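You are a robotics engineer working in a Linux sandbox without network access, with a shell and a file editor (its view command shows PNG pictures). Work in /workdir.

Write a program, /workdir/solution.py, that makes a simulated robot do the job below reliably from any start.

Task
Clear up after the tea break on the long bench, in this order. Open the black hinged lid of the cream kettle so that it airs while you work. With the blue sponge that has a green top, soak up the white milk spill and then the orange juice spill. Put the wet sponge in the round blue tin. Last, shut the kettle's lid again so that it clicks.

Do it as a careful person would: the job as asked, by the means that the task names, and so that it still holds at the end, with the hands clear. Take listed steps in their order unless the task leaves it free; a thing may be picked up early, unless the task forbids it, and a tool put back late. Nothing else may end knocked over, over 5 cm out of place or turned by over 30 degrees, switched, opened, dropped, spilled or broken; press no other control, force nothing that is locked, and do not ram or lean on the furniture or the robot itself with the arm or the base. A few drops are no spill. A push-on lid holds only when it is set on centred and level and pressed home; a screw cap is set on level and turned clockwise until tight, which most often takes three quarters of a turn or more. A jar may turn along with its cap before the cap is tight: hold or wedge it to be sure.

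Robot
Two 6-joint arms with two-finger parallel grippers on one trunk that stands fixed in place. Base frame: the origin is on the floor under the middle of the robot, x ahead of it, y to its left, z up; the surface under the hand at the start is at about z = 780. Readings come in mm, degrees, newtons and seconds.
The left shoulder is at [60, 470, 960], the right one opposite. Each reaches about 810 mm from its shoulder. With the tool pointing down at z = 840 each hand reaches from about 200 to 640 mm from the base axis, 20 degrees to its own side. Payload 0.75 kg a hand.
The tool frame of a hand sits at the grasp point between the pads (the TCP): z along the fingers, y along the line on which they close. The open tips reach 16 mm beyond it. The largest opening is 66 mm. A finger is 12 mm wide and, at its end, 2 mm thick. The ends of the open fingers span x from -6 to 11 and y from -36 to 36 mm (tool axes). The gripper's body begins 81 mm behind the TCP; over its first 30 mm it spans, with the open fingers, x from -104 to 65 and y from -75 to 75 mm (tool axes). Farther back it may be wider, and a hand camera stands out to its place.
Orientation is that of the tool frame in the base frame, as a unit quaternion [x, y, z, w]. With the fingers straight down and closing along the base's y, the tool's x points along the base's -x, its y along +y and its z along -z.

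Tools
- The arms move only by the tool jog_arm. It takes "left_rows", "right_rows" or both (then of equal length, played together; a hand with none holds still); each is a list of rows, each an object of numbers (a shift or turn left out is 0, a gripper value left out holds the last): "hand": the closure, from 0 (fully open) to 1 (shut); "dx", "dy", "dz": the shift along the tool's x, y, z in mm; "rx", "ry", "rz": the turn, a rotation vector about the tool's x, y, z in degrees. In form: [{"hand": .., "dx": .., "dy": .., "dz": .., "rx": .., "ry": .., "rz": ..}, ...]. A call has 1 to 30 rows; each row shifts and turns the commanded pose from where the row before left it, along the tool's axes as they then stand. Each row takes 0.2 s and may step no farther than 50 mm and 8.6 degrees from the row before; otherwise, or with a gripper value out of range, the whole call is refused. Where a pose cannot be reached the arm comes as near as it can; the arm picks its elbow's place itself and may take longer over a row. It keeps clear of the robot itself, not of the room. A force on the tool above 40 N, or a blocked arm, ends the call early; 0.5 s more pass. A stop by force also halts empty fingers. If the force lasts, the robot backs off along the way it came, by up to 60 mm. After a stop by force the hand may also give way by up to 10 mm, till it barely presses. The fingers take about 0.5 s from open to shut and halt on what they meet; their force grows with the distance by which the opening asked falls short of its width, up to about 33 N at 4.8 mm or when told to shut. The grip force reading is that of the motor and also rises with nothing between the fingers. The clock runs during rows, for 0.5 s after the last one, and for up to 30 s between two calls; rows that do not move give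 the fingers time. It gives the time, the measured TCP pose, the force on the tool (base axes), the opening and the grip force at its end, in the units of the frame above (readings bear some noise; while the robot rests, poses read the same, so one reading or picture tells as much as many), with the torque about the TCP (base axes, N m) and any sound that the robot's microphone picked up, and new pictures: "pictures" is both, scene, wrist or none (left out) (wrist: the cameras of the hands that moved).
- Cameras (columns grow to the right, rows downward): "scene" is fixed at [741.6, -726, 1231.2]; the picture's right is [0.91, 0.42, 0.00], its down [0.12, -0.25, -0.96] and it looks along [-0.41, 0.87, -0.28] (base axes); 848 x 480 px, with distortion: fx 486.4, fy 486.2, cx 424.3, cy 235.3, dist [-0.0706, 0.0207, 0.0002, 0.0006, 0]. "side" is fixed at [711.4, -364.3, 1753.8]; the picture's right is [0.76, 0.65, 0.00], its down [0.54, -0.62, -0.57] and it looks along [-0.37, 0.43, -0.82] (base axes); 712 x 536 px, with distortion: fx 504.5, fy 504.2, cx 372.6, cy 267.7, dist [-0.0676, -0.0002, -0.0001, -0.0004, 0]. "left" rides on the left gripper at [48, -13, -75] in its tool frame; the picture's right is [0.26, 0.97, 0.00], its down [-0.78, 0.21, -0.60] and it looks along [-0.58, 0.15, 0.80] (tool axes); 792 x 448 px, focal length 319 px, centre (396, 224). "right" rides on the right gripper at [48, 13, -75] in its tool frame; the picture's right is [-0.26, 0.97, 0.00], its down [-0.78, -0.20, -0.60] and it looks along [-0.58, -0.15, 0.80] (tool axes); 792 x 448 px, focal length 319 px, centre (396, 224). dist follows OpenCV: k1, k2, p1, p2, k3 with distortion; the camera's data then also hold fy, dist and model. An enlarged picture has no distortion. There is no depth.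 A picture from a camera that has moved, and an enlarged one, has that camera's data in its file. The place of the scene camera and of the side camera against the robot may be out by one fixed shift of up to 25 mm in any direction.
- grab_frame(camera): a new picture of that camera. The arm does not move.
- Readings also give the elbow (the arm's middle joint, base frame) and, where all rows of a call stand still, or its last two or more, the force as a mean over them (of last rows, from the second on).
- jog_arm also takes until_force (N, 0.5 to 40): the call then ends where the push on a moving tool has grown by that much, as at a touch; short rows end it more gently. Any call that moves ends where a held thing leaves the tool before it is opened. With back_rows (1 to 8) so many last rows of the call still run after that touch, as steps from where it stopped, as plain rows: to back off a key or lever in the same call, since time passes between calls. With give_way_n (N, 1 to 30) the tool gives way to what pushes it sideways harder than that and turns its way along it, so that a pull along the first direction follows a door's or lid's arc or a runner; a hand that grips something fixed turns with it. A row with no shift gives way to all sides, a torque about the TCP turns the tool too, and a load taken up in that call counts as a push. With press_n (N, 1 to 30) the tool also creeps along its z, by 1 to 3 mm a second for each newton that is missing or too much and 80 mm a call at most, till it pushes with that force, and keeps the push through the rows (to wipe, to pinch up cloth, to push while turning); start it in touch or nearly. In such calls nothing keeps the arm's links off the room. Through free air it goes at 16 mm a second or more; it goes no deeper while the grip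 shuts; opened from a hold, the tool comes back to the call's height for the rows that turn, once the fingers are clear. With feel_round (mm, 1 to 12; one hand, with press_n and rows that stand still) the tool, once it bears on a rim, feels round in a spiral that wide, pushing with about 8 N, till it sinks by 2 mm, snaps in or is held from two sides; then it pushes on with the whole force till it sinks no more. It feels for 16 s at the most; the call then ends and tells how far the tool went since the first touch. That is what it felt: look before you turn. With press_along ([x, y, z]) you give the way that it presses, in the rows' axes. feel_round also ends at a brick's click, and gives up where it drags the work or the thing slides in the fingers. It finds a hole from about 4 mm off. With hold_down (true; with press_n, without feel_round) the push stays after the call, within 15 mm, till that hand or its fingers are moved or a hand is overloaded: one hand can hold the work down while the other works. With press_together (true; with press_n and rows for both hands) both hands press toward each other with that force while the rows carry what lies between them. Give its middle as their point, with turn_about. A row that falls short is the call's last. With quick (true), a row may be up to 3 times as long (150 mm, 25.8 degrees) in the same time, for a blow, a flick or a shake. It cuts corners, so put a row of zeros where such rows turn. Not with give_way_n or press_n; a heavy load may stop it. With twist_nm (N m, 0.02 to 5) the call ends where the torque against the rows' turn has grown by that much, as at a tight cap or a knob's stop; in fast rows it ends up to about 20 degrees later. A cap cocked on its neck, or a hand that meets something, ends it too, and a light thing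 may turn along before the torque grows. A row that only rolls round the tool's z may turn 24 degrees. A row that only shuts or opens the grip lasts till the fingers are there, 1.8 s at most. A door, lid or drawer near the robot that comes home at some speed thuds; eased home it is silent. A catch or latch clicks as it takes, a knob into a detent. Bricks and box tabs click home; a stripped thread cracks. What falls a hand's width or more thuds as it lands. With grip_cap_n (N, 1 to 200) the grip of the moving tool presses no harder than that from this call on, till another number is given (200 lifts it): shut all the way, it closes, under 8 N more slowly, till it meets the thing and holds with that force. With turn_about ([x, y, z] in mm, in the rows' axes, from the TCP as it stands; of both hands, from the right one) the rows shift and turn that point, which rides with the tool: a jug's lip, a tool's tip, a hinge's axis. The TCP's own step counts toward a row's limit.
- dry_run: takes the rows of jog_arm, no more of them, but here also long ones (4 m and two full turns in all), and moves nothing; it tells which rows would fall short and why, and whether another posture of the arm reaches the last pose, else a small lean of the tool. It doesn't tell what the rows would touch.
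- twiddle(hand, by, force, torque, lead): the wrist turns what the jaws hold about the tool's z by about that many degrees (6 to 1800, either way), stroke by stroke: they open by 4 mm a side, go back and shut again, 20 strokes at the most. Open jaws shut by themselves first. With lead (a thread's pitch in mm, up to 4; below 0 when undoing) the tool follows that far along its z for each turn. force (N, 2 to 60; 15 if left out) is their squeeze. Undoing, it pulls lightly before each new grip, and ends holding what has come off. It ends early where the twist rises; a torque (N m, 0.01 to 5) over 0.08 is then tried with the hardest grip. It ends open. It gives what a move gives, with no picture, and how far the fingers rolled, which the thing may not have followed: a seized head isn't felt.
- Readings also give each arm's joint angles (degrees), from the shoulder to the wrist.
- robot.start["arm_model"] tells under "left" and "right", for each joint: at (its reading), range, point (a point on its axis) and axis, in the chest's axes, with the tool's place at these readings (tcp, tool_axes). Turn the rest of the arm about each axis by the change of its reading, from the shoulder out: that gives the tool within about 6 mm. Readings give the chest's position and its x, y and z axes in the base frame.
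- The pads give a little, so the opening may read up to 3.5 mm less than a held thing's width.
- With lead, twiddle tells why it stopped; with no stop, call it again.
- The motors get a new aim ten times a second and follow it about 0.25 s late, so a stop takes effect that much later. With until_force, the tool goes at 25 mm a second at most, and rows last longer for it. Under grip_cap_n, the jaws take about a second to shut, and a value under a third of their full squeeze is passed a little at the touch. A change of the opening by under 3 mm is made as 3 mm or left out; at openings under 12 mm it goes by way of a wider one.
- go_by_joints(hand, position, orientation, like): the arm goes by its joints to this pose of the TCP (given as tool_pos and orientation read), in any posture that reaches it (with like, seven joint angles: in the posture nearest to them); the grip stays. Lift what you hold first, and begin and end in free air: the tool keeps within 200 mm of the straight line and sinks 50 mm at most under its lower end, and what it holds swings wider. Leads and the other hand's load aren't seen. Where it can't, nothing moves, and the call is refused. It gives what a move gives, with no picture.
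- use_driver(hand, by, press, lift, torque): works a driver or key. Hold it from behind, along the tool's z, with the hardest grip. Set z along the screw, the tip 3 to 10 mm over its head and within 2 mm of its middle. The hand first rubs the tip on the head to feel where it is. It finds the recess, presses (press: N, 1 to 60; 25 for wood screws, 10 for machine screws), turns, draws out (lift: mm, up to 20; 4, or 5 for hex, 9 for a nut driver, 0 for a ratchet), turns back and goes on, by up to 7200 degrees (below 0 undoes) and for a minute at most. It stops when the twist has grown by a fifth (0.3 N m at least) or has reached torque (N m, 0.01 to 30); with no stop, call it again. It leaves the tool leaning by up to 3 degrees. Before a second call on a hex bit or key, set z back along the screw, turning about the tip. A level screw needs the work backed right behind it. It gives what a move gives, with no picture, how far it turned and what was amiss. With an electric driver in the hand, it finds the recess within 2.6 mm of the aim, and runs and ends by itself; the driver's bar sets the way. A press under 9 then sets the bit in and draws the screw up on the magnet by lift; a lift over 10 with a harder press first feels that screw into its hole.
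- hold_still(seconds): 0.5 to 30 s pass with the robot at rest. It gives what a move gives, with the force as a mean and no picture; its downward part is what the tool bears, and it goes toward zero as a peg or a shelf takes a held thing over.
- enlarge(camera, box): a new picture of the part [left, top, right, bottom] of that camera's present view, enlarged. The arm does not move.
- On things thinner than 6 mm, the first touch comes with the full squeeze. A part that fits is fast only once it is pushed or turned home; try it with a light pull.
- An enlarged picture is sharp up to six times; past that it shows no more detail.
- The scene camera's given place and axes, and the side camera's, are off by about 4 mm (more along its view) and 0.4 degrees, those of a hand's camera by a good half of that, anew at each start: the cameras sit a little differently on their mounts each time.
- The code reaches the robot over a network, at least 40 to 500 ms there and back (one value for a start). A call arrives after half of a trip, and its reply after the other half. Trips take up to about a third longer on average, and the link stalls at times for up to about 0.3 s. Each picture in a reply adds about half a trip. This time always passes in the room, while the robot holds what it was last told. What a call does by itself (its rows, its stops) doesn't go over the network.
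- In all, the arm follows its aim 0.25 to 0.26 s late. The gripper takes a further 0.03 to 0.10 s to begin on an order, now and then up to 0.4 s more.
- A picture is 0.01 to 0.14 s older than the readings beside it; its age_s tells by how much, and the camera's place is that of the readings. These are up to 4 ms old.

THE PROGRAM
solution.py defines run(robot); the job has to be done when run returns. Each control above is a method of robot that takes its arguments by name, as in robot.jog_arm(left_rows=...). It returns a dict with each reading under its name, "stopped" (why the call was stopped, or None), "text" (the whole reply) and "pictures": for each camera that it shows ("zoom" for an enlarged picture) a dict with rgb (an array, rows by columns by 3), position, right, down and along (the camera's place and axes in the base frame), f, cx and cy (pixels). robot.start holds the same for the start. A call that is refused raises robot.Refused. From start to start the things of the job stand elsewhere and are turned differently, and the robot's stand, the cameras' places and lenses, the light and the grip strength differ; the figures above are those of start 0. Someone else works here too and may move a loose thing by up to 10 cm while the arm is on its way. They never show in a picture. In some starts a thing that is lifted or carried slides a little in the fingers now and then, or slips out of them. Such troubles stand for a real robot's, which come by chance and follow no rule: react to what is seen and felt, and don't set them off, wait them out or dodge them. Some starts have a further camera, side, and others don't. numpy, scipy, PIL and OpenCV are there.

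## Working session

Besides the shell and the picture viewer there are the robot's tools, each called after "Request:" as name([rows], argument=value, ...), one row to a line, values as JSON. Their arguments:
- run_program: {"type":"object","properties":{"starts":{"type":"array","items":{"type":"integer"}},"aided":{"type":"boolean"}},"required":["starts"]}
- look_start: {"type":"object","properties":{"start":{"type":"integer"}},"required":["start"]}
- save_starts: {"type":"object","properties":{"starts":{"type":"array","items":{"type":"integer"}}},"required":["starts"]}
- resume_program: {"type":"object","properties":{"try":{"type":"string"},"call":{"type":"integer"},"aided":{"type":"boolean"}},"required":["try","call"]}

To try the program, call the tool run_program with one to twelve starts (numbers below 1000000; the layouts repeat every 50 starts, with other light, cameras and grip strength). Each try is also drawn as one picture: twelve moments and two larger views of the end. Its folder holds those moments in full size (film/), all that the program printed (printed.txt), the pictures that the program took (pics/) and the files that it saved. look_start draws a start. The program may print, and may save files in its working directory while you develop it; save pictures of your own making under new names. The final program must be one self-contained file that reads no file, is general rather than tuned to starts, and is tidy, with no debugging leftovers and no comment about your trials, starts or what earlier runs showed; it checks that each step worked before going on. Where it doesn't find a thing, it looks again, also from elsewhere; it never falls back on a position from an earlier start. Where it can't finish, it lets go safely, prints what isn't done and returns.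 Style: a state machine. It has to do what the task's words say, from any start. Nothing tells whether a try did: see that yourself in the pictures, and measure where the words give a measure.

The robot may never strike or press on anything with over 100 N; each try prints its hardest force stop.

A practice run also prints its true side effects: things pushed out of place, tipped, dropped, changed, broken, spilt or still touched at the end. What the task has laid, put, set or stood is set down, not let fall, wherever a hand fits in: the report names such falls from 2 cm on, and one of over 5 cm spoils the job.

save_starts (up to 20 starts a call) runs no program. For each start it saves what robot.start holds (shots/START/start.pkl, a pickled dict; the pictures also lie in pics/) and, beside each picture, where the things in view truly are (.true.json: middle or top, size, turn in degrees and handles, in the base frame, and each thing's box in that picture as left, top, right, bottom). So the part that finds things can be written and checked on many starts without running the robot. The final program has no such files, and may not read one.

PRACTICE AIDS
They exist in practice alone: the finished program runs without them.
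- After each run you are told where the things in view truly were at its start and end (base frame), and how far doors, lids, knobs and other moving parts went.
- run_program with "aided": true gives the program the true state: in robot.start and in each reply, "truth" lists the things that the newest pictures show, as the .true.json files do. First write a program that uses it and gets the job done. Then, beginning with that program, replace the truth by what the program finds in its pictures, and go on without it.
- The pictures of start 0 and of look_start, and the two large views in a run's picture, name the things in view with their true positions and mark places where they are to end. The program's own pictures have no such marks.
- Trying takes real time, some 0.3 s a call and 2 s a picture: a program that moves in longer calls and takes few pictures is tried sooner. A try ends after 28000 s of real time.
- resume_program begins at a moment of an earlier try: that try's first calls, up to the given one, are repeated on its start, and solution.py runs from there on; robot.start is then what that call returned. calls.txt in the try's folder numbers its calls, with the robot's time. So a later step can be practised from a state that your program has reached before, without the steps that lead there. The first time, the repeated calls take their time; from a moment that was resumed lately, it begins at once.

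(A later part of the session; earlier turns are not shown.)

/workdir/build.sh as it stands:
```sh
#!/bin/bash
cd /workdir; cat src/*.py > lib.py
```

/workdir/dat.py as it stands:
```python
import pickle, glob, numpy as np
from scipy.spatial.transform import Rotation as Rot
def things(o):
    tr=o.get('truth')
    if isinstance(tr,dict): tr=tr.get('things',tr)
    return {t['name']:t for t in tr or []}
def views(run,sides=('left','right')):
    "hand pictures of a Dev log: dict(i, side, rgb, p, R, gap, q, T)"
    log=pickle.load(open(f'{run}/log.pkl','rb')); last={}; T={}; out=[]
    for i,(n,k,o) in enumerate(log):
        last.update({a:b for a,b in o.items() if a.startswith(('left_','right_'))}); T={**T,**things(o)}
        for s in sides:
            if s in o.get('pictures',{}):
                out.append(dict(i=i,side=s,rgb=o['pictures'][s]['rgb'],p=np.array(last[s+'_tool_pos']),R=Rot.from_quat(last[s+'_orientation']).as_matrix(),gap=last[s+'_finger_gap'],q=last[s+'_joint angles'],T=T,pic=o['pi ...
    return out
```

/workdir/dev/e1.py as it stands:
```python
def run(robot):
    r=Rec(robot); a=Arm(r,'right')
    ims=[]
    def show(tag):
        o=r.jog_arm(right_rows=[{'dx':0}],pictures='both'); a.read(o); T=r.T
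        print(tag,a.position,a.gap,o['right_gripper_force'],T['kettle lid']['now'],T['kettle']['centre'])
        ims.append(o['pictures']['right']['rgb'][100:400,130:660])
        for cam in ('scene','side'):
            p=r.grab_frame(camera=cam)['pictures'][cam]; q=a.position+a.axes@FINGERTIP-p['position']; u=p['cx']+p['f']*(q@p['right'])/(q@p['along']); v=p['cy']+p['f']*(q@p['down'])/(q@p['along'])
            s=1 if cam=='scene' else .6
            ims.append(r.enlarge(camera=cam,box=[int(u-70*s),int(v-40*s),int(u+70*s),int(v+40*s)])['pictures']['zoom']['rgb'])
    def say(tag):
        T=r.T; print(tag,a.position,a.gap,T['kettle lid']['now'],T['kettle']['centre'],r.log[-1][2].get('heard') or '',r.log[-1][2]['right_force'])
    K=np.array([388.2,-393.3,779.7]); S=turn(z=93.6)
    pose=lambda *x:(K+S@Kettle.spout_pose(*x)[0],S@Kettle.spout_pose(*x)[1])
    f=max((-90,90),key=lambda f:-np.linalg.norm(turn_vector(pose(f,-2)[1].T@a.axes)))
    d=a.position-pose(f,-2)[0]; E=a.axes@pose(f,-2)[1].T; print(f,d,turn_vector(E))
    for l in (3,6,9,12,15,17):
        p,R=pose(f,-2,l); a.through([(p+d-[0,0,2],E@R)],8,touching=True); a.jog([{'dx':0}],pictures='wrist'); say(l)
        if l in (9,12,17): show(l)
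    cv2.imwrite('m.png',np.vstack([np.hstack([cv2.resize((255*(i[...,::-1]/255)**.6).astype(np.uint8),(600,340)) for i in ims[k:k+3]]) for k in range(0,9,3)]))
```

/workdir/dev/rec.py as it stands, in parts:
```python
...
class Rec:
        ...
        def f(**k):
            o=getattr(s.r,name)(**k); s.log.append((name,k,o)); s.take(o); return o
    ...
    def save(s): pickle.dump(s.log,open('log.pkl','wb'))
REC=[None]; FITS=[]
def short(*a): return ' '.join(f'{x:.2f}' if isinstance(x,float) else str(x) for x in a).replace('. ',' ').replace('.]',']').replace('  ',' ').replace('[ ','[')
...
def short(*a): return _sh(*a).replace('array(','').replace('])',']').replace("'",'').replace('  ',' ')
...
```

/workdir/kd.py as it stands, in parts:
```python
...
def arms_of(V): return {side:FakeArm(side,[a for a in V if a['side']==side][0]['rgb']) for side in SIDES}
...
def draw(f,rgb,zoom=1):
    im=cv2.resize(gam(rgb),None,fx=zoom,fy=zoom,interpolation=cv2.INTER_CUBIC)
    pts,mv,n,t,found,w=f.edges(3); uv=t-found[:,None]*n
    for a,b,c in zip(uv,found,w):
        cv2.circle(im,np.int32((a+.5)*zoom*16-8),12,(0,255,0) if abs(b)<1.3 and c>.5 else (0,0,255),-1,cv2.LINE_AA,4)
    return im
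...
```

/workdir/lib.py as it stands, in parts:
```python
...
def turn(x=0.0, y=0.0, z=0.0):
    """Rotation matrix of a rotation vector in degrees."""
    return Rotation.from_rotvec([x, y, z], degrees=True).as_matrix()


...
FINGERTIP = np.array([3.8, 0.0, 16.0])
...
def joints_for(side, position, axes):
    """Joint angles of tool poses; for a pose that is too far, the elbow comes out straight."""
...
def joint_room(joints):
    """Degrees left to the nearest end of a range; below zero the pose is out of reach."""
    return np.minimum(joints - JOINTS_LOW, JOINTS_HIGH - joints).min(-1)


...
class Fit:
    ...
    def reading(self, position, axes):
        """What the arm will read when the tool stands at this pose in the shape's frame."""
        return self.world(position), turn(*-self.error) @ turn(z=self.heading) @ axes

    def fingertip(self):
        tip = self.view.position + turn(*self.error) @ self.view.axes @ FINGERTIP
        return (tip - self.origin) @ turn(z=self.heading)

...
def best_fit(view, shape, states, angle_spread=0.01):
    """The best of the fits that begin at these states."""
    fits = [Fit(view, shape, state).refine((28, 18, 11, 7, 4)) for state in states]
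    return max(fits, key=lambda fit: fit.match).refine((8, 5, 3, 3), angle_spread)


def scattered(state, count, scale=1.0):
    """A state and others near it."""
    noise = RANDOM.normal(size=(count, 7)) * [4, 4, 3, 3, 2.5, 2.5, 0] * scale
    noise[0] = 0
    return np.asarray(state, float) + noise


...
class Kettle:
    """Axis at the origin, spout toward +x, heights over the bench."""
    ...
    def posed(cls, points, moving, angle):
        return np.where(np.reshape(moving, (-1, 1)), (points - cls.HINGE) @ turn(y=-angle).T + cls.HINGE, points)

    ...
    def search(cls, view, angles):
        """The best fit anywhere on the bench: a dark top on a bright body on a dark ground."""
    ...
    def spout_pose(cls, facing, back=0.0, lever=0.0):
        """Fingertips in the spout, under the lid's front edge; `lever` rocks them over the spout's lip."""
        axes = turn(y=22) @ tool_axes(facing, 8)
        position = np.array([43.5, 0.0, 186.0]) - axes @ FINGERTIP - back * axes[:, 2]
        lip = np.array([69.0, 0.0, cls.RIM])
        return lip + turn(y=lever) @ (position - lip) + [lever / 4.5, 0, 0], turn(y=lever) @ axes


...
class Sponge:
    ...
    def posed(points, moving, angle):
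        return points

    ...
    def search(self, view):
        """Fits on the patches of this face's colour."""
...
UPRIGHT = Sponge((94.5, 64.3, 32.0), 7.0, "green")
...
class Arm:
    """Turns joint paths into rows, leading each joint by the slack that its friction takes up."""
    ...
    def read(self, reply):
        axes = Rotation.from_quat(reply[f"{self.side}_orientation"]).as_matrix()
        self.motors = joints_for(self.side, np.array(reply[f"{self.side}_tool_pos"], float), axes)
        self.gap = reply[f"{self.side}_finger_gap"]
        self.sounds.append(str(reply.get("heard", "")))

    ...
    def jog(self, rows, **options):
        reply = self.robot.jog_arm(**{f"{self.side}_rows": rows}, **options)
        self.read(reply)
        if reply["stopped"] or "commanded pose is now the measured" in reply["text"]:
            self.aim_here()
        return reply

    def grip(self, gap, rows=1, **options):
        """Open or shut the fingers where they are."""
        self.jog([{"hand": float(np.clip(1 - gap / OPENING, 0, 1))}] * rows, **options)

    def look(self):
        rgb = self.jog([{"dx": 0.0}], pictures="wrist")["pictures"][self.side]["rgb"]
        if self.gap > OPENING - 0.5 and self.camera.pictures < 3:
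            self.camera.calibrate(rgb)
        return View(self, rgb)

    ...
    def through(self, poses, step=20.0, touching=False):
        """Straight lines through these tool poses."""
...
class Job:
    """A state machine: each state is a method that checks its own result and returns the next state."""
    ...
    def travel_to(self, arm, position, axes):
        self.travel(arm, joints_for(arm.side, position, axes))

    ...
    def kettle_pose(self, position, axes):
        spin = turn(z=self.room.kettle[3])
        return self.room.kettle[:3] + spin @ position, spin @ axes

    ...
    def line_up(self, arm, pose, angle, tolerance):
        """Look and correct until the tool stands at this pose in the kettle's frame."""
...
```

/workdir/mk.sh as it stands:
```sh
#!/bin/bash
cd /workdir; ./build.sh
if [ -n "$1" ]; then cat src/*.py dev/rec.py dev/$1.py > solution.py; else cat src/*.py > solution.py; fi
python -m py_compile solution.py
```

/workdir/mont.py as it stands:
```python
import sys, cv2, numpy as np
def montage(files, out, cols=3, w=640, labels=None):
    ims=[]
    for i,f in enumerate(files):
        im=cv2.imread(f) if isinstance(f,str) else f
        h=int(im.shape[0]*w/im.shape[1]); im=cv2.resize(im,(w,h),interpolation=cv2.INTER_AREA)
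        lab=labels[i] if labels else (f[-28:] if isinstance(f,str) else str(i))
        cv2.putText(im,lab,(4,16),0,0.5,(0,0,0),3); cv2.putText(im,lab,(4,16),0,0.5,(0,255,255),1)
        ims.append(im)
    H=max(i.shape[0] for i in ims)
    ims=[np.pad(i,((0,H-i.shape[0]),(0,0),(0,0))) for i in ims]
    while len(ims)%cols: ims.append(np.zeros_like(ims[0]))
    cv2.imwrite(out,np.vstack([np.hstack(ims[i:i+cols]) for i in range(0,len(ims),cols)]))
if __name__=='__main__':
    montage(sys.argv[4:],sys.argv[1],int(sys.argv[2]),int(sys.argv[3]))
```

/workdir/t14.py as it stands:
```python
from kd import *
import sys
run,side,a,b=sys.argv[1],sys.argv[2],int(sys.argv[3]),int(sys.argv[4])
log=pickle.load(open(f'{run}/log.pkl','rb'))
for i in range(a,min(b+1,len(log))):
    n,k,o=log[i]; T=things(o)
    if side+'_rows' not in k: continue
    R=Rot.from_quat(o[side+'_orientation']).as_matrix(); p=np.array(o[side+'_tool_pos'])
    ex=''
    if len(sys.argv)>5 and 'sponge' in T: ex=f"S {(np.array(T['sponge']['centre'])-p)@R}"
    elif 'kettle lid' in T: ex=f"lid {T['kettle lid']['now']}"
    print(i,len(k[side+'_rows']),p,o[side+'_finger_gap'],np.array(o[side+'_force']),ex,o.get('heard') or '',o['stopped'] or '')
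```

Request:
resume_program(try="runs/018_start14", call=13, aided=true)

```text
start 14: the program ran to its end; ended at 55 s after 27 calls; force stops 0; side effects: kettle is still touched; kettle lid is still touched; picture: runs/024_start14/film.png
truly, at the start (base frame, mm): kettle lid middle [381.0, -403.0, 979.0], turned to -0.0 degrees (shut 0.0, open 82.0); sponge middle [294.0, 160.0, 796.0]; biscuit tin middle [636.0, -227.0, 822.0], turned -106.0 degrees; old television middle [672.0, 490.0, 1272.0], turned -90.0 degrees; kettle middle [380.0, -431.0, 878.0], turned -90.0 degrees; kettle switch middle [283.0, -455.0, 802.0], turned to -0.0 degrees (shut 0.0, open 14.0)
truly, at the end (base frame, mm): kettle lid middle [381.0, -406.0, 988.0], turned to 9.3 degrees (shut 0.0, open 82.0); sponge middle [294.0, 160.0, 796.0]; biscuit tin middle [636.0, -227.0, 822.0], turned -106.0 degrees; kettle middle [381.0, -434.0, 878.0], turned -90.0 degrees; kettle switch middle [284.0, -458.0, 802.0], turned to 0.0 degrees (shut 0.0, open 14.0); yellow pot middle [400.0, -590.0, 830.0], turned -180.0 degrees; old television middle [672.0, 490.0, 1272.0], turned -90.0 degrees
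truly, parts that move: kettle lid turns from 0 (shut) to 82 (open) degrees: -0 at the start, -0 to 9.3 on the way, 9.3 at the end; kettle switch turns from 0 (shut) to 14 (open) degrees: -0 at the start, -0 to -0 on the way, 0 at the end
-90 [-3.2 -9.4  7.3] [-3.5  0.6  0.8]
3 [ 384.1 -353.3  987. ] 0.0 0.4 [380.0, -431.0, 878.0]  [-13.4, -5.9, 10.3]
6 [ 384.3 -352.8  987.8] 0.0 0.8 [380.0, -431.0, 878.0]  [-9.0, -5.5, 9.4]
9 [ 384.2 -352.   988.6] 0.0 1.2 [380.0, -431.0, 878.0]  [-9.5, -7.1, 8.0]
9 [ 384.2 -352.   988.6] 0.0 0.0 1.2 [380.0, -431.0, 878.0]
12 [ 384.5 -351.   992.4] 3.6 4.0 [380.0, -432.0, 878.0]  [-10.1, -4.7, 11.6]
12 [ 384.6 -351.   992.4] 3.8 0.0 4.0 [380.0, -432.0, 878.0]
15 [ 384.7 -349.6  995.5] 8.2 6.5 [380.0, -433.0, 878.0]  [-10.3, -4.3, 14.3]
17 [ 385.  -349.   998.6] 13.4 9.2 [381.0, -434.0, 878.0]  [-13.7, -6.4, 15.2]
17 [ 385.  -348.9  998.6] 13.4 0.0 9.3 [381.0, -434.0, 878.0]
```

View /workdir/runs/024_start14/m.png

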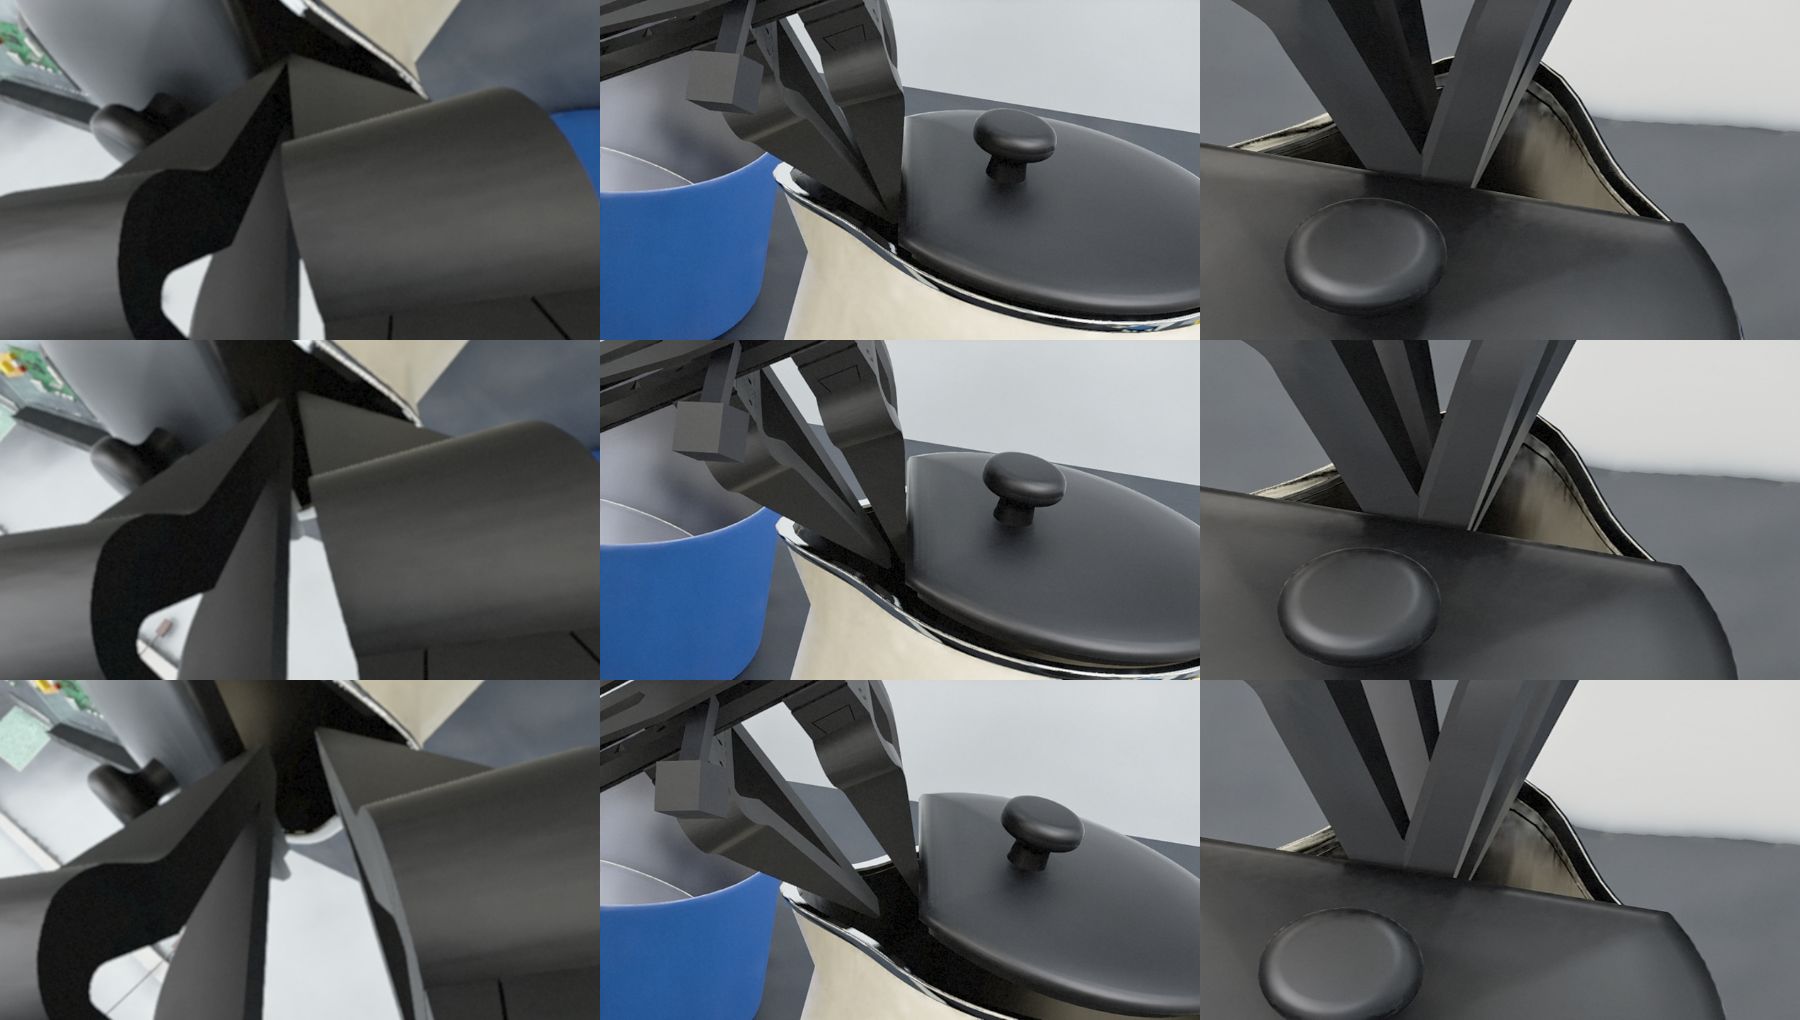

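```bash
cd /workdir && cat > dev/e2.py <<'E'
class Stop(Exception): pass
def _pry(self):
    arm = self.lid_arm; r=REC[0]
    facing = max((-90, 90), key=lambda f: joint_room(joints_for(arm.side, *self.kettle_pose(*Kettle.spout_pose(f)))))
    self.travel_to(arm, *self.kettle_pose(*Kettle.spout_pose(facing, 70)))
    arm.grip(0, grip_cap_n=200)
    fit = self.line_up(arm, Kettle.spout_pose(facing, 32), 0, 3.5)
    arm.through([fit.reading(*Kettle.spout_pose(facing, -2))], 8, touching=True)
    seated = best_fit(arm.look(), Kettle, scattered(fit.state, 16, 0.6),2.0)
    z0=arm.position[2]; out=[short('seat',seated.fingertip(),seated.angle)]
    arm.grip(21); f=seated
    for l in (6,9,12,15,18):
        arm.through([fit.reading(*Kettle.spout_pose(facing, -2, l))], 8, touching=True)
        v=arm.look(); f=best_fit(v,Kettle,[[*f.state[:6],a] for a in (0,2,4,7)],4.0)
        out.append(f"{l}: gap {arm.gap} dz {arm.position[2]-z0:.0f} lid {r.T['kettle lid']['now']} fit {f.angle:.1f} m{f.match:.2f}")
    print('; '.join(out))
    raise Stop
Job.pry_catch=_pry
def run(robot):
    r=REC[0]=Rec(robot)
    try: Job(r).run()
    except Stop: pass
    finally: r.save()
E
./mk.sh e2
```

```text
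(no output)
```

Request:
run_program(starts=[36,28,30,3,7,18], aided=true)

```text
start 36: the program ran to its end; ended at 34 s after 18 calls; force stops 0; side effects: kettle is still touched; kettle lid is still touched; picture: runs/025_start36/film.png
truly, at the start (base frame, mm): kettle lid middle [330.0, -254.0, 979.0], turned to -0.0 degrees (shut 0.0, open 82.0); sponge middle [389.0, 244.0, 796.0]; biscuit tin middle [544.0, -79.0, 822.0], turned -6.0 degrees; kettle middle [330.0, -282.0, 878.0], turned -90.0 degrees; old television middle [623.0, 640.0, 1272.0], turned -90.0 degrees; kettle switch middle [233.0, -306.0, 802.0], turned to -0.0 degrees (shut 0.0, open 14.0); yellow pot middle [350.0, -440.0, 830.0], turned 180.0 degrees
truly, at the end (base frame, mm): kettle lid middle [329.0, -256.0, 990.0], turned to 11.2 degrees (shut 0.0, open 82.0); sponge middle [389.0, 244.0, 796.0]; biscuit tin middle [544.0, -79.0, 822.0], turned -6.0 degrees; kettle middle [329.0, -282.0, 878.0], turned -89.0 degrees; kettle switch middle [233.0, -309.0, 802.0], turned to 0.0 degrees (shut 0.0, open 14.0); yellow pot middle [350.0, -440.0, 830.0], turned 180.0 degrees; old television middle [623.0, 640.0, 1272.0], turned -90.0 degrees
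truly, parts that move: kettle lid turns from 0 (shut) to 82 (open) degrees: -0 at the start, -0 to 11.2 on the way, 11.2 at the end; kettle switch turns from 0 (shut) to 14 (open) degrees: -0 at the start, -0 to -0 on the way, 0 at the end
seat [43.4 0.3 185.7] -0.85; 6: gap 5.8 dz 6 lid 4.9 fit 6.6 m0.72; 9: gap 11.0 dz 9 lid 7.8 fit 7.0 m0.72; 12: gap 12.7 dz 10 lid 8.9 fit 7.0 m0.68; 15: gap 14.9 dz 11 lid 10.1 fit 7.4 m0.57; 18: gap 16.8 dz 11 lid 11.2 fit 7.6 m0.52

start 28: the program ran to its end; ended at 33 s after 20 calls; force stops 0; side effects: kettle lid is still touched; kettle is still touched; picture: runs/025_start28/film.png
truly, at the start (base frame, mm): kettle lid middle [430.0, -254.0, 979.0], turned to -0.0 degrees (shut 0.0, open 82.0); sponge middle [337.0, 177.0, 796.0]; biscuit tin middle [681.0, -94.0, 822.0], turned -150.0 degrees; kettle middle [430.0, -282.0, 878.0], turned -90.0 degrees; kettle switch middle [333.0, -306.0, 802.0], turned to -0.0 degrees (shut 0.0, open 14.0)
truly, at the end (base frame, mm): kettle lid middle [429.0, -257.0, 986.0], turned to 6.8 degrees (shut 0.0, open 82.0); sponge middle [337.0, 177.0, 796.0]; biscuit tin middle [681.0, -94.0, 822.0], turned -150.0 degrees; kettle middle [429.0, -285.0, 878.0], turned -88.0 degrees; kettle switch middle [334.0, -313.0, 802.0], turned to 0.0 degrees (shut 0.0, open 14.0); yellow pot middle [450.0, -440.0, 830.0], turned 180.0 degrees
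truly, parts that move: kettle lid turns from 0 (shut) to 82 (open) degrees: -0 at the start, -0 to 8.5 on the way, 6.8 at the end; kettle switch turns from 0 (shut) to 14 (open) degrees: -0 at the start, -0 to -0 on the way, 0 at the end
seat [43.7 -0.2 186.1] -0.76; 6: gap 20.6 dz 10 lid 8.1 fit 6.8 m0.73; 9: gap 20.6 dz 10 lid 8.3 fit 7.2 m0.63; 12: gap 21.0 dz 10 lid 8.5 fit 7.1 m0.70; 15: gap 21.0 dz 10 lid 7.3 fit 7.4 m0.66; 18: gap 21.0 dz 11 lid 6.8 fit 7.0 m0.65

start 30: the program ran to its end; ended at 39 s after 20 calls; force stops 0; side effects: kettle lid is still touched; kettle is still touched; picture: runs/025_start30/film.png
truly, at the start (base frame, mm): kettle lid middle [431.0, -353.0, 979.0], turned to -0.0 degrees (shut 0.0, open 82.0); sponge middle [342.0, 218.0, 796.0]; biscuit tin middle [682.0, -306.0, 822.0], turned -171.0 degrees; kettle middle [430.0, -381.0, 878.0], turned -90.0 degrees; kettle switch middle [333.0, -405.0, 802.0], turned to -0.0 degrees (shut 0.0, open 14.0); old television middle [722.0, 540.0, 1272.0], turned -90.0 degrees; yellow pot middle [450.0, -540.0, 830.0], turned -180.0 degrees
truly, at the end (base frame, mm): kettle lid middle [430.0, -357.0, 986.0], turned to 7.0 degrees (shut 0.0, open 82.0); sponge middle [342.0, 218.0, 796.0]; biscuit tin middle [682.0, -306.0, 822.0], turned -171.0 degrees; kettle middle [430.0, -385.0, 878.0], turned -88.0 degrees; kettle switch middle [334.0, -412.0, 802.0], turned to 0.0 degrees (shut 0.0, open 14.0); yellow pot middle [450.0, -540.0, 830.0], turned -180.0 degrees; old television middle [722.0, 540.0, 1272.0], turned -90.0 degrees
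truly, parts that move: kettle lid turns from 0 (shut) to 82 (open) degrees: -0 at the start, -0 to 8.6 on the way, 7 at the end; kettle switch turns from 0 (shut) to 14 (open) degrees: -0 at the start, -0 to -0 on the way, 0 at the end
seat [43.1 0.9 186.6] -0.73; 6: gap 20.4 dz 9 lid 7.6 fit 6.8 m0.72; 9: gap 20.4 dz 9 lid 8.1 fit 7.0 m0.70; 12: gap 20.7 dz 9 lid 8.6 fit 7.2 m0.63; 15: gap 20.7 dz 9 lid 7.7 fit 6.8 m0.61; 18: gap 20.7 dz 10 lid 7.0 fit 7.0 m0.62

start 3: the program ran to its end; ended at 30 s after 18 calls; force stops 0; side effects: kettle is still touched; kettle lid is still touched; picture: runs/025_start3/film.png
truly, at the start (base frame, mm): kettle lid middle [331.0, -303.0, 979.0], turned to -0.0 degrees (shut 0.0, open 82.0); sponge middle [288.0, 104.0, 796.0]; biscuit tin middle [590.0, -89.0, 822.0], turned -6.0 degrees; kettle middle [330.0, -331.0, 878.0], turned -90.0 degrees; old television middle [622.0, 590.0, 1272.0], turned -90.0 degrees; kettle switch middle [233.0, -355.0, 802.0], turned to -0.0 degrees (shut 0.0, open 14.0); yellow pot middle [350.0, -490.0, 830.0], turned -180.0 degrees
truly, at the end (base frame, mm): kettle lid middle [330.0, -306.0, 985.0], turned to 6.7 degrees (shut 0.0, open 82.0); sponge middle [288.0, 104.0, 796.0]; biscuit tin middle [590.0, -89.0, 822.0], turned -6.0 degrees; kettle middle [330.0, -333.0, 878.0], turned -89.0 degrees; kettle switch middle [234.0, -360.0, 802.0], turned to 0.0 degrees (shut 0.0, open 14.0); yellow pot middle [350.0, -490.0, 830.0], turned -180.0 degrees; old television middle [622.0, 590.0, 1272.0], turned -90.0 degrees
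truly, parts that move: kettle lid turns from 0 (shut) to 82 (open) degrees: -0 at the start, -0 to 8.2 on the way, 6.7 at the end; kettle switch turns from 0 (shut) to 14 (open) degrees: -0 at the start, -0 to -0 on the way, 0 at the end
seat [44.3 0.1 186.9] -1.02; 6: gap 9.9 dz 8 lid 6.2 fit 7.4 m0.70; 9: gap 20.1 dz 8 lid 7.6 fit 6.8 m0.62; 12: gap 20.4 dz 9 lid 8.2 fit 7.0 m0.65; 15: gap 20.7 dz 9 lid 7.9 fit 6.7 m0.64; 18: gap 20.4 dz 9 lid 6.7 fit 4.4 m0.67

start 7: the program ran to its end; ended at 39 s after 22 calls; force stops 0; side effects: kettle lid is still touched; kettle is still touched; picture: runs/025_start7/film.png
truly, at the start (base frame, mm): kettle lid middle [331.0, -153.0, 979.0], turned to -0.0 degrees (shut 0.0, open 82.0); sponge middle [246.0, 297.0, 796.0]; biscuit tin middle [575.0, -21.0, 822.0], turned 125.0 degrees; kettle middle [330.0, -181.0, 878.0], turned -90.0 degrees; kettle switch middle [233.0, -205.0, 802.0], turned to -0.0 degrees (shut 0.0, open 14.0); yellow pot middle [350.0, -340.0, 830.0], turned -180.0 degrees
truly, at the end (base frame, mm): kettle lid middle [329.0, -159.0, 986.0], turned to 6.8 degrees (shut 0.0, open 82.0); sponge middle [246.0, 297.0, 796.0]; biscuit tin middle [575.0, -21.0, 822.0], turned 125.0 degrees; kettle middle [330.0, -186.0, 878.0], turned -87.0 degrees; kettle switch middle [234.0, -215.0, 802.0], turned to 0.0 degrees (shut 0.0, open 14.0); yellow pot middle [350.0, -340.0, 830.0], turned -180.0 degrees; old television middle [622.0, 740.0, 1272.0], turned -90.0 degrees
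truly, parts that move: kettle lid turns from 0 (shut) to 82 (open) degrees: -0 at the start, -0 to 7.5 on the way, 6.8 at the end; kettle switch turns from 0 (shut) to 14 (open) degrees: -0 at the start, -0 to -0 on the way, 0 at the end
seat [43.2 1.1 186.2] -0.84; 6: gap 20.5 dz 10 lid 7.5 fit 6.7 m0.74; 9: gap 20.5 dz 9 lid 7.5 fit 6.9 m0.68; 12: gap 20.5 dz 9 lid 7.0 fit 7.0 m0.63; 15: gap 20.5 dz 10 lid 6.3 fit 7.8 m0.70; 18: gap 20.8 dz 10 lid 6.8 fit 4.4 m0.68

start 18: the program ran to its end; ended at 41 s after 19 calls; force stops 0; side effects: kettle is still touched; kettle lid is still touched; picture: runs/025_start18/film.png
truly, at the start (base frame, mm): kettle lid middle [330.0, -254.0, 979.0], turned to -0.0 degrees (shut 0.0, open 82.0); sponge middle [256.0, 211.0, 796.0]; biscuit tin middle [570.0, -163.0, 822.0], turned 121.0 degrees; kettle middle [330.0, -282.0, 878.0], turned -90.0 degrees; old television middle [623.0, 640.0, 1272.0], turned -90.0 degrees; kettle switch middle [233.0, -306.0, 802.0], turned to -0.0 degrees (shut 0.0, open 14.0); yellow pot middle [350.0, -440.0, 830.0], turned 180.0 degrees
truly, at the end (base frame, mm): kettle lid middle [329.0, -257.0, 985.0], turned to 6.6 degrees (shut 0.0, open 82.0); sponge middle [256.0, 211.0, 796.0]; biscuit tin middle [570.0, -163.0, 822.0], turned 121.0 degrees; kettle middle [330.0, -284.0, 878.0], turned -88.0 degrees; kettle switch middle [234.0, -312.0, 802.0], turned to 0.0 degrees (shut 0.0, open 14.0); yellow pot middle [350.0, -440.0, 830.0], turned 180.0 degrees; old television middle [623.0, 640.0, 1272.0], turned -90.0 degrees
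truly, parts that move: kettle lid turns from 0 (shut) to 82 (open) degrees: -0 at the start, -0 to 8.5 on the way, 6.6 at the end; kettle switch turns from 0 (shut) to 14 (open) degrees: -0 at the start, -0 to -0 on the way, 0 at the end
seat [43.2 0.4 186 ] -0.87; 6: gap 20.0 dz 9 lid 7.9 fit 6.9 m0.72; 9: gap 20.5 dz 9 lid 8.5 fit 7.6 m0.61; 12: gap 20.4 dz 10 lid 8.0 fit 7.5 m0.58; 15: gap 20.3 dz 10 lid 6.8 fit 6.9 m0.58; 18: gap 20.4 dz 11 lid 6.6 fit 4.3 m0.60
```

```bash
cd /workdir && python - <<'E'
s=open('dev/e1.py').read()
i=s.index("    def say(tag)"); j=s.index("    cv2.imwrite")
s=s[:i]+"""    def say(tag):
        a.jog([{'dx':0}],pictures='wrist'); T=r.T; print(tag,a.position,a.gap,T['kettle lid']['now'],T['kettle']['centre'],T['kettle']['yaw'],r.log[-1][2].get('heard') or '',r.log[-1][2]['right_force'])
    S=turn(z=93.6); tip,R=a.position+a.axes@FINGERTIP,a.axes; e=np.array([42.,0,199]); K=tip-S@e
    def pose(l,out=0):
        return K+S@Kettle.posed(e+[out,0,0],True,l)[0]-R@FINGERTIP,R
    a.through([pose(l) for l in range(0,45,5)],10,touching=True); say(40)
    a.through([pose(l) for l in range(45,86,5)],10,touching=True); say(85)
    for o in (8,16,24,40):
        a.through([pose(85,o)],8,touching=True); say(o)
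    return
"""+s[j:]
open('dev/e1.py','w').write(s)
E
./mk.sh e1
```

```text
(no output)
```

Request:
resume_program(try="runs/018_start14", call=15, aided=true)

```text
start 14: the program ran to its end; ended at 50 s after 12 calls; force stops 0; side effects: none; picture: runs/026_start14/film.png
truly, at the start (base frame, mm): kettle lid middle [381.0, -403.0, 979.0], turned to -0.0 degrees (shut 0.0, open 82.0); sponge middle [294.0, 160.0, 796.0]; biscuit tin middle [636.0, -227.0, 822.0], turned -106.0 degrees; old television middle [672.0, 490.0, 1272.0], turned -90.0 degrees; kettle middle [380.0, -431.0, 878.0], turned -90.0 degrees; kettle switch middle [283.0, -455.0, 802.0], turned to -0.0 degrees (shut 0.0, open 14.0)
truly, at the end (base frame, mm): kettle lid middle [383.0, -454.0, 1036.0], turned to 82.0 degrees (shut 0.0, open 82.0); sponge middle [294.0, 160.0, 796.0]; biscuit tin middle [636.0, -227.0, 822.0], turned -106.0 degrees; kettle middle [382.0, -432.0, 878.0], turned -88.0 degrees; yellow pot middle [400.0, -590.0, 830.0], turned -180.0 degrees; kettle switch middle [287.0, -459.0, 802.0], turned to 0.0 degrees (shut 0.0, open 14.0); old television middle [672.0, 490.0, 1272.0], turned -90.0 degrees
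truly, parts that move: kettle lid turns from 0 (shut) to 82 (open) degrees: -0 at the start, -0 to 82 on the way, 82 at the end; kettle switch turns from 0 (shut) to 14 (open) degrees: -0 at the start, -0 to -0 on the way, 0 at the end
40 [ 387.5 -369.1 1057.3] 0.0 37.1 [382.0, -432.0, 878.0] -88.0  [0.3, 1.3, -8.8]
85 [ 392.9 -435.7 1095.2] 0.0 82.0 [382.0, -432.0, 878.0] -88.0  [8.4, 8.7, 6.7]
8 [ 391.9 -435.1 1103.2] 0.0 82.0 [382.0, -432.0, 878.0] -88.0  [-0.9, -1.9, -8.0]
16 [ 392.3 -435.  1112. ] 0.0 82.0 [382.0, -432.0, 878.0] -88.0  [-1.9, -2.7, -8.0]
24 [ 391.2 -434.7 1120.3] 0.0 82.0 [382.0, -432.0, 878.0] -88.0  [-6.1, -5.1, -7.0]
40 [ 393.2 -433.2 1133.3] 0.0 82.0 [382.0, -432.0, 878.0] -88.0  [-9.8, -7.0, -7.8]
```

```bash
cd /workdir && python t14.py runs/018_start14 left 36 46 s; grep -E "pick|sponge|gripped|lifted" runs/018_start28/notes.txt runs/018_start30/notes.txt | cut -c10-170; cat > dev/e1.py <<'E'
def run(robot):
    r=Rec(robot); a=Arm(r,'left')
    ims=[]
    def show(tag):
        o=r.jog_arm(left_rows=[{'dx':0}],pictures='both'); a.read(o); T=r.T['sponge']
        print(tag,a.position,a.gap,T['centre'],T['yaw'],(np.array(T['centre'])-a.position)@a.axes)
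        ims.append(o['pictures']['left']['rgb'][100:400,130:660])
        for cam in ('scene','side'):
            p=r.grab_frame(camera=cam)['pictures'][cam]; q=np.array(T['centre'])-p['position']; u=p['cx']+p['f']*(q@p['right'])/(q@p['along']); v=p['cy']+p['f']*(q@p['down'])/(q@p['along'])
            s=.8 if cam=='scene' else .8
            ims.append(r.enlarge(camera=cam,box=[int(u-70*s),int(v-50*s),int(u+70*s),int(v+30*s)])['pictures']['zoom']['rgb'])
    show('down')
    a.grip(56,2,grip_cap_n=6); show('56')
    a.grip(0,2); show('shut')
    cv2.imwrite('m.png',np.vstack([np.hstack([cv2.resize((255*(i[...,::-1]/255)**.6).astype(np.uint8),(530,300)) for i in ims[k:k+3]]) for k in range(0,9,3)]))
E
./mk.sh e1
```

```text
36 1 [286.1 172.2 879.9] 66.0 [-0.3  0.6  4.6] S [10.7  8.8 84. ]  
37 1 [286.  172.4 879.5] 66.0 [-1.   2.8  3. ] S [10.9  8.9 83.6]  
38 4 [292.5 144.5 849.8] 66.0 [-5.7 13.   0.7] S [-0.  -4.5 55.8]  
39 1 [291.7 144.3 849.3] 66.0 [  7.6 -10.6  -2.1] S [ 0.5 -4.7 55.4]  
40 1 [291.5 144.4 849.3] 66.0 [ 5.7 -7.5 -2.4] S [ 0.7 -4.5 55.4]  
41 1 [285.6 142.  847.9] 66.0 [-6.1 12.7  0.5] S [ 4.1 -5.3 55.2]  
42 1 [285.9 142.  848.2] 66.0 [-6.2 12.2  0.4] S [ 3.8 -5.1 55.4]  
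43 17 [293.5 162.7 805.4] 66.0 [-0.4  0.   4.7] S [ 7.4  3.1 -8.6]  
44 2 [292.9 163.4 803.6] 26.4 [ 0.1 -2.1  2.6] S [ 8.5  0.4 -9.4]  
45 4 [293.2 162.5 834.7] 26.4 [-0.3  0.4 -8.9] S [ 8.9 -0.6 -8.3]  
46 2 [293.4 162.2 835.2] 26.4 [-0.2 -0.8 -9.6] S [ 8.7 -0.9 -8.8]  
start28/notes.txt:[34] 67s pick left 30 71.05 -1 40.00 
start28/notes.txt:[37] 72s sponge [348.6 198.2 777.7 71.9 2.6 0.5] 0.24 177 [337 177 796] 
start28/notes.txt:[37] 72s TROUBLE pick_sponge the sponge is not where it was [337 177 796] 
start28/notes.txt:[42] 80s pick left 30 70.61 -1 40.00 
start28/notes.txt:[45] 85s sponge [346.1 177.8 773.6 70.5 0.9 0.4] 0.57 129 [337 177 796] 
start28/notes.txt:[45] 85s TROUBLE pick_sponge the sponge is not where it was [337 177 796] 
start28/notes.txt:[50] 92s pick left 30 70.27 -1 40.00 
start28/notes.txt:[53] 97s sponge [342.3 184.4 774.7 70 1.1 -1.1] 0.67 212 [337 177 796] 
start28/notes.txt:[55] 100s sponge [343.4 185.6 781.4 70.8 1.7 0.8] 0.47 253 [337 177 796] 
start28/notes.txt:[57] 108s gripped 26.20 [9.9 4.1 -26.7] 
start28/notes.txt:[58] 109s lifted 26.00 [10 3.3 -26.2] 
start28/notes.txt:[95] 230s pick right 40 36.94 1 40.00 
start28/notes.txt:[99] 244s sponge [416.5 38.3 767.6 35.7 5.5 -3.4] 0.63 83 [414 24 812] 
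start28/notes.txt:[101] 248s sponge [408.9 39.3 764.1 38.7 3.3 -2.7] 0.56 97 [414 24 812] 
start28/notes.txt:[106] 252s sponge [388 28.7 766.6 40 4.1 -0 ] 0.54 83 [414 24 812] 
start28/notes.txt:[108] 255s sponge [378.9 21.1 773.2 32.6 -0.2 -2.2] 0.55 97 [414 24 812] 
start28/notes.txt:[114] 268s gripped 0.00 [-21.8 -2.1 27.7] 
start28/notes.txt:[114] 268s TROUBLE pick_sponge the fingers missed the sponge [410 34 813] 
start28/notes.txt:[119] 277s pick right -20 215.37 -1 40.00 
start28/notes.txt:[123] 291s sponge [419.3 35.7 779.2 215.8 0.1 -0.4] 0.86 160 [414 27 812] 
start28/notes.txt:[128] 297s sponge [420.5 36.1 783.4 215.6 -1.1 -0.8] 0.81 181 [414 27 812] 
start28/notes.txt:[133] 302s sponge [420.6 32.8 779.1 215.7 -2 -1.8] 0.77 200 [414 27 812] 
start28/notes.txt:[135] 304s sponge [420.3 35.6 782.5 215.6 -1 -1.1] 0.85 181 [414 27 812] 
start28/notes.txt:[141] 316s gripped 25.80 [-7.7 3.5 -8.7] 
start28/notes.txt:[142] 318s lifted 24.40 [-6.3 2.8 -8.9] 
start30/notes.txt:[38] 87s pick left 40 349.78 -1 12.35 
start30/notes.txt:[41] 96s sponge [344.5 238.1 779.5 353.8 0.4 -2.9] 0.86 215 [342 218 796] 
start30/notes.txt:[41] 96s TROUBLE pick_sponge the sponge is not where it was [342 218 796] 
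start30/notes.txt:[46] 106s pick left 40 -9.73 -1 26.88 
start30/notes.txt:[49] 115s sponge [348 239.6 779.8 -6.3 -0.1 -2 ] 0.85 220 [342 218 796] 
start30/notes.txt:[51] 118s sponge [336.7 221.8 780.3 -11.5 -0.9 -0.7] 0.70 246 [342 218 796] 
start30/notes.txt:[53] 125s gripped 54.10 [-6.4 -3.4 0.6] 
start30/notes.txt:[54] 126s lifted 54.10 [-5.9 -3.6 0.3] 
start30/notes.txt:[82] 220s pick right 0 57.04 -1 40.00 
start30/notes.txt:[86] 235s sponge [367 -28 777 57.1 0.3 1 ] 0.91 136 [372 -29 796] 
start30/notes.txt:[91] 242s sponge [367.7 -30.9 778.5 57 0.3 0.2] 0.82 155 [372 -29 796] 
start30/notes.txt:[93] 250s gripped 52.70 [-3.5 -2.5 -2 ] 
start30/notes.txt:[94] 252s lifted 49.60 [-2.9 -2.7 0.1] 
```

Request:
resume_program(try="runs/018_start14", call=43, aided=true)

```text
start 14: the program crashed; ended at 107 s after 1 calls; force stops 0; side effects: kettle was pushed out of place; picture: runs/027_start14/film.png
truly, at the start (base frame, mm): kettle lid middle [381.0, -403.0, 979.0], turned to -0.0 degrees (shut 0.0, open 82.0); sponge middle [294.0, 160.0, 796.0]; biscuit tin middle [636.0, -227.0, 822.0], turned -106.0 degrees; old television middle [672.0, 490.0, 1272.0], turned -90.0 degrees; kettle middle [380.0, -431.0, 878.0], turned -90.0 degrees; kettle switch middle [283.0, -455.0, 802.0], turned to -0.0 degrees (shut 0.0, open 14.0)
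truly, at the end (base frame, mm): kettle lid middle [334.0, -396.0, 1036.0], turned to 81.8 degrees (shut 0.0, open 82.0); sponge middle [302.0, 164.0, 813.0]; biscuit tin middle [636.0, -227.0, 822.0], turned -106.0 degrees
truly, parts that move: kettle lid turns from 0 (shut) to 82 (open) degrees: -0 at the start, -0 to 81.8 on the way, 81.8 at the end; kettle switch turns from 0 (shut) to 14 (open) degrees: -0 at the start, -0 to -0 on the way, 0 at the end
Traceback (most recent call last):
  File "solution.py", line 1641, in run
    show('down')
    ~~~~^^^^^^^^
  File "solution.py", line 1635, in show
    print(tag,a.position,a.gap,T['centre'],T['yaw'],(np.array(T['centre'])-a.position)@a.axes)
                                           ~^^^^^^^
KeyError: 'yaw'
```

```bash
cd /workdir && ./build.sh && cat > t15.py <<'E'
from kd import *
import sys
ims=[]
for run,ids in (('018_start14',(37,40,42)),('018_start28',(45,53,55)),('018_start30',(49,51,91))):
    V=views('runs/'+run); A=arms_of(V)
    for v in V:
        if v['i'] in ids:
            view=A[v['side']].view(v); fits=UPRIGHT.search(view)
            f=max(fits,key=lambda f:f.match); f=best_fit(view,UPRIGHT,scattered(f.state,20,1.5))
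            print(run,v['i'],v['side'],A[v['side']].camera.lens,f.state,round(f.match,2),f.count,'tip',f.fingertip(),v['T']['sponge'].get('yaw'))
            im=draw(f,v['rgb'],2); ims.append(cv2.resize(im[0:800,250:1450],(600,400),interpolation=cv2.INTER_AREA))
cv2.imwrite('v/a.png',np.vstack([np.hstack(ims[k:k+3]) for k in range(0,9,3)]))
E
python t15.py
```

```text
018_start14 37 left [ 44.4 -12.8 -71.3] [296.3 159.9 782.7 168.4   2.3  -1.7   0. ] 0.67 136 tip [  8.6 -10.5  80.9] None
018_start14 40 left [ 44.4 -12.8 -71.3] [289.9 158.  779.  167.6  -0.9   0.5   0. ] 0.61 176 tip [-7.7  9.9 54.4] None
018_start14 42 left [ 44.4 -12.8 -71.3] [289.4 158.1 777.8 167.7  -1.6   0.1   0. ] 0.61 151 tip [-3.9 12.8 54.9] None
018_start28 45 left [ 49.8 -11.9 -76.7] [327.  171.3 775.8  72.1   1.6  -1.9   0. ] 0.57 129 tip [-10.7 -17.3  79.8] None
018_start28 53 left [ 49.8 -11.9 -76.7] [328.7 177.5 776.8  72.1   3.5  -3.4   0. ] 0.67 212 tip [-34.8   3.2  73.9] None
018_start28 55 left [ 49.8 -11.9 -76.7] [329.1 175.5 777.   72.    4.3  -2.2   0. ] 0.47 253 tip [-14.4 -13.2  48.8] None
018_start30 49 left [ 47.8 -11.7 -76.1] [344.7 244.8 778.2 176.2   0.8  -3.7   0. ] 0.85 220 tip [39.8  8.  61.3] None
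018_start30 51 left [ 47.8 -11.7 -76.1] [339.5 242.6 776.5 176.2   1.1  -3.7   0. ] 0.7 246 tip [15.  11.7 45.7] None
018_start30 91 right [ 46.7  12.3 -72.1] [368.1 -25.8 778.8  55.2   1.    1.    0. ] 0.82 155 tip [ -4.3 -12.1  50.2] None
```

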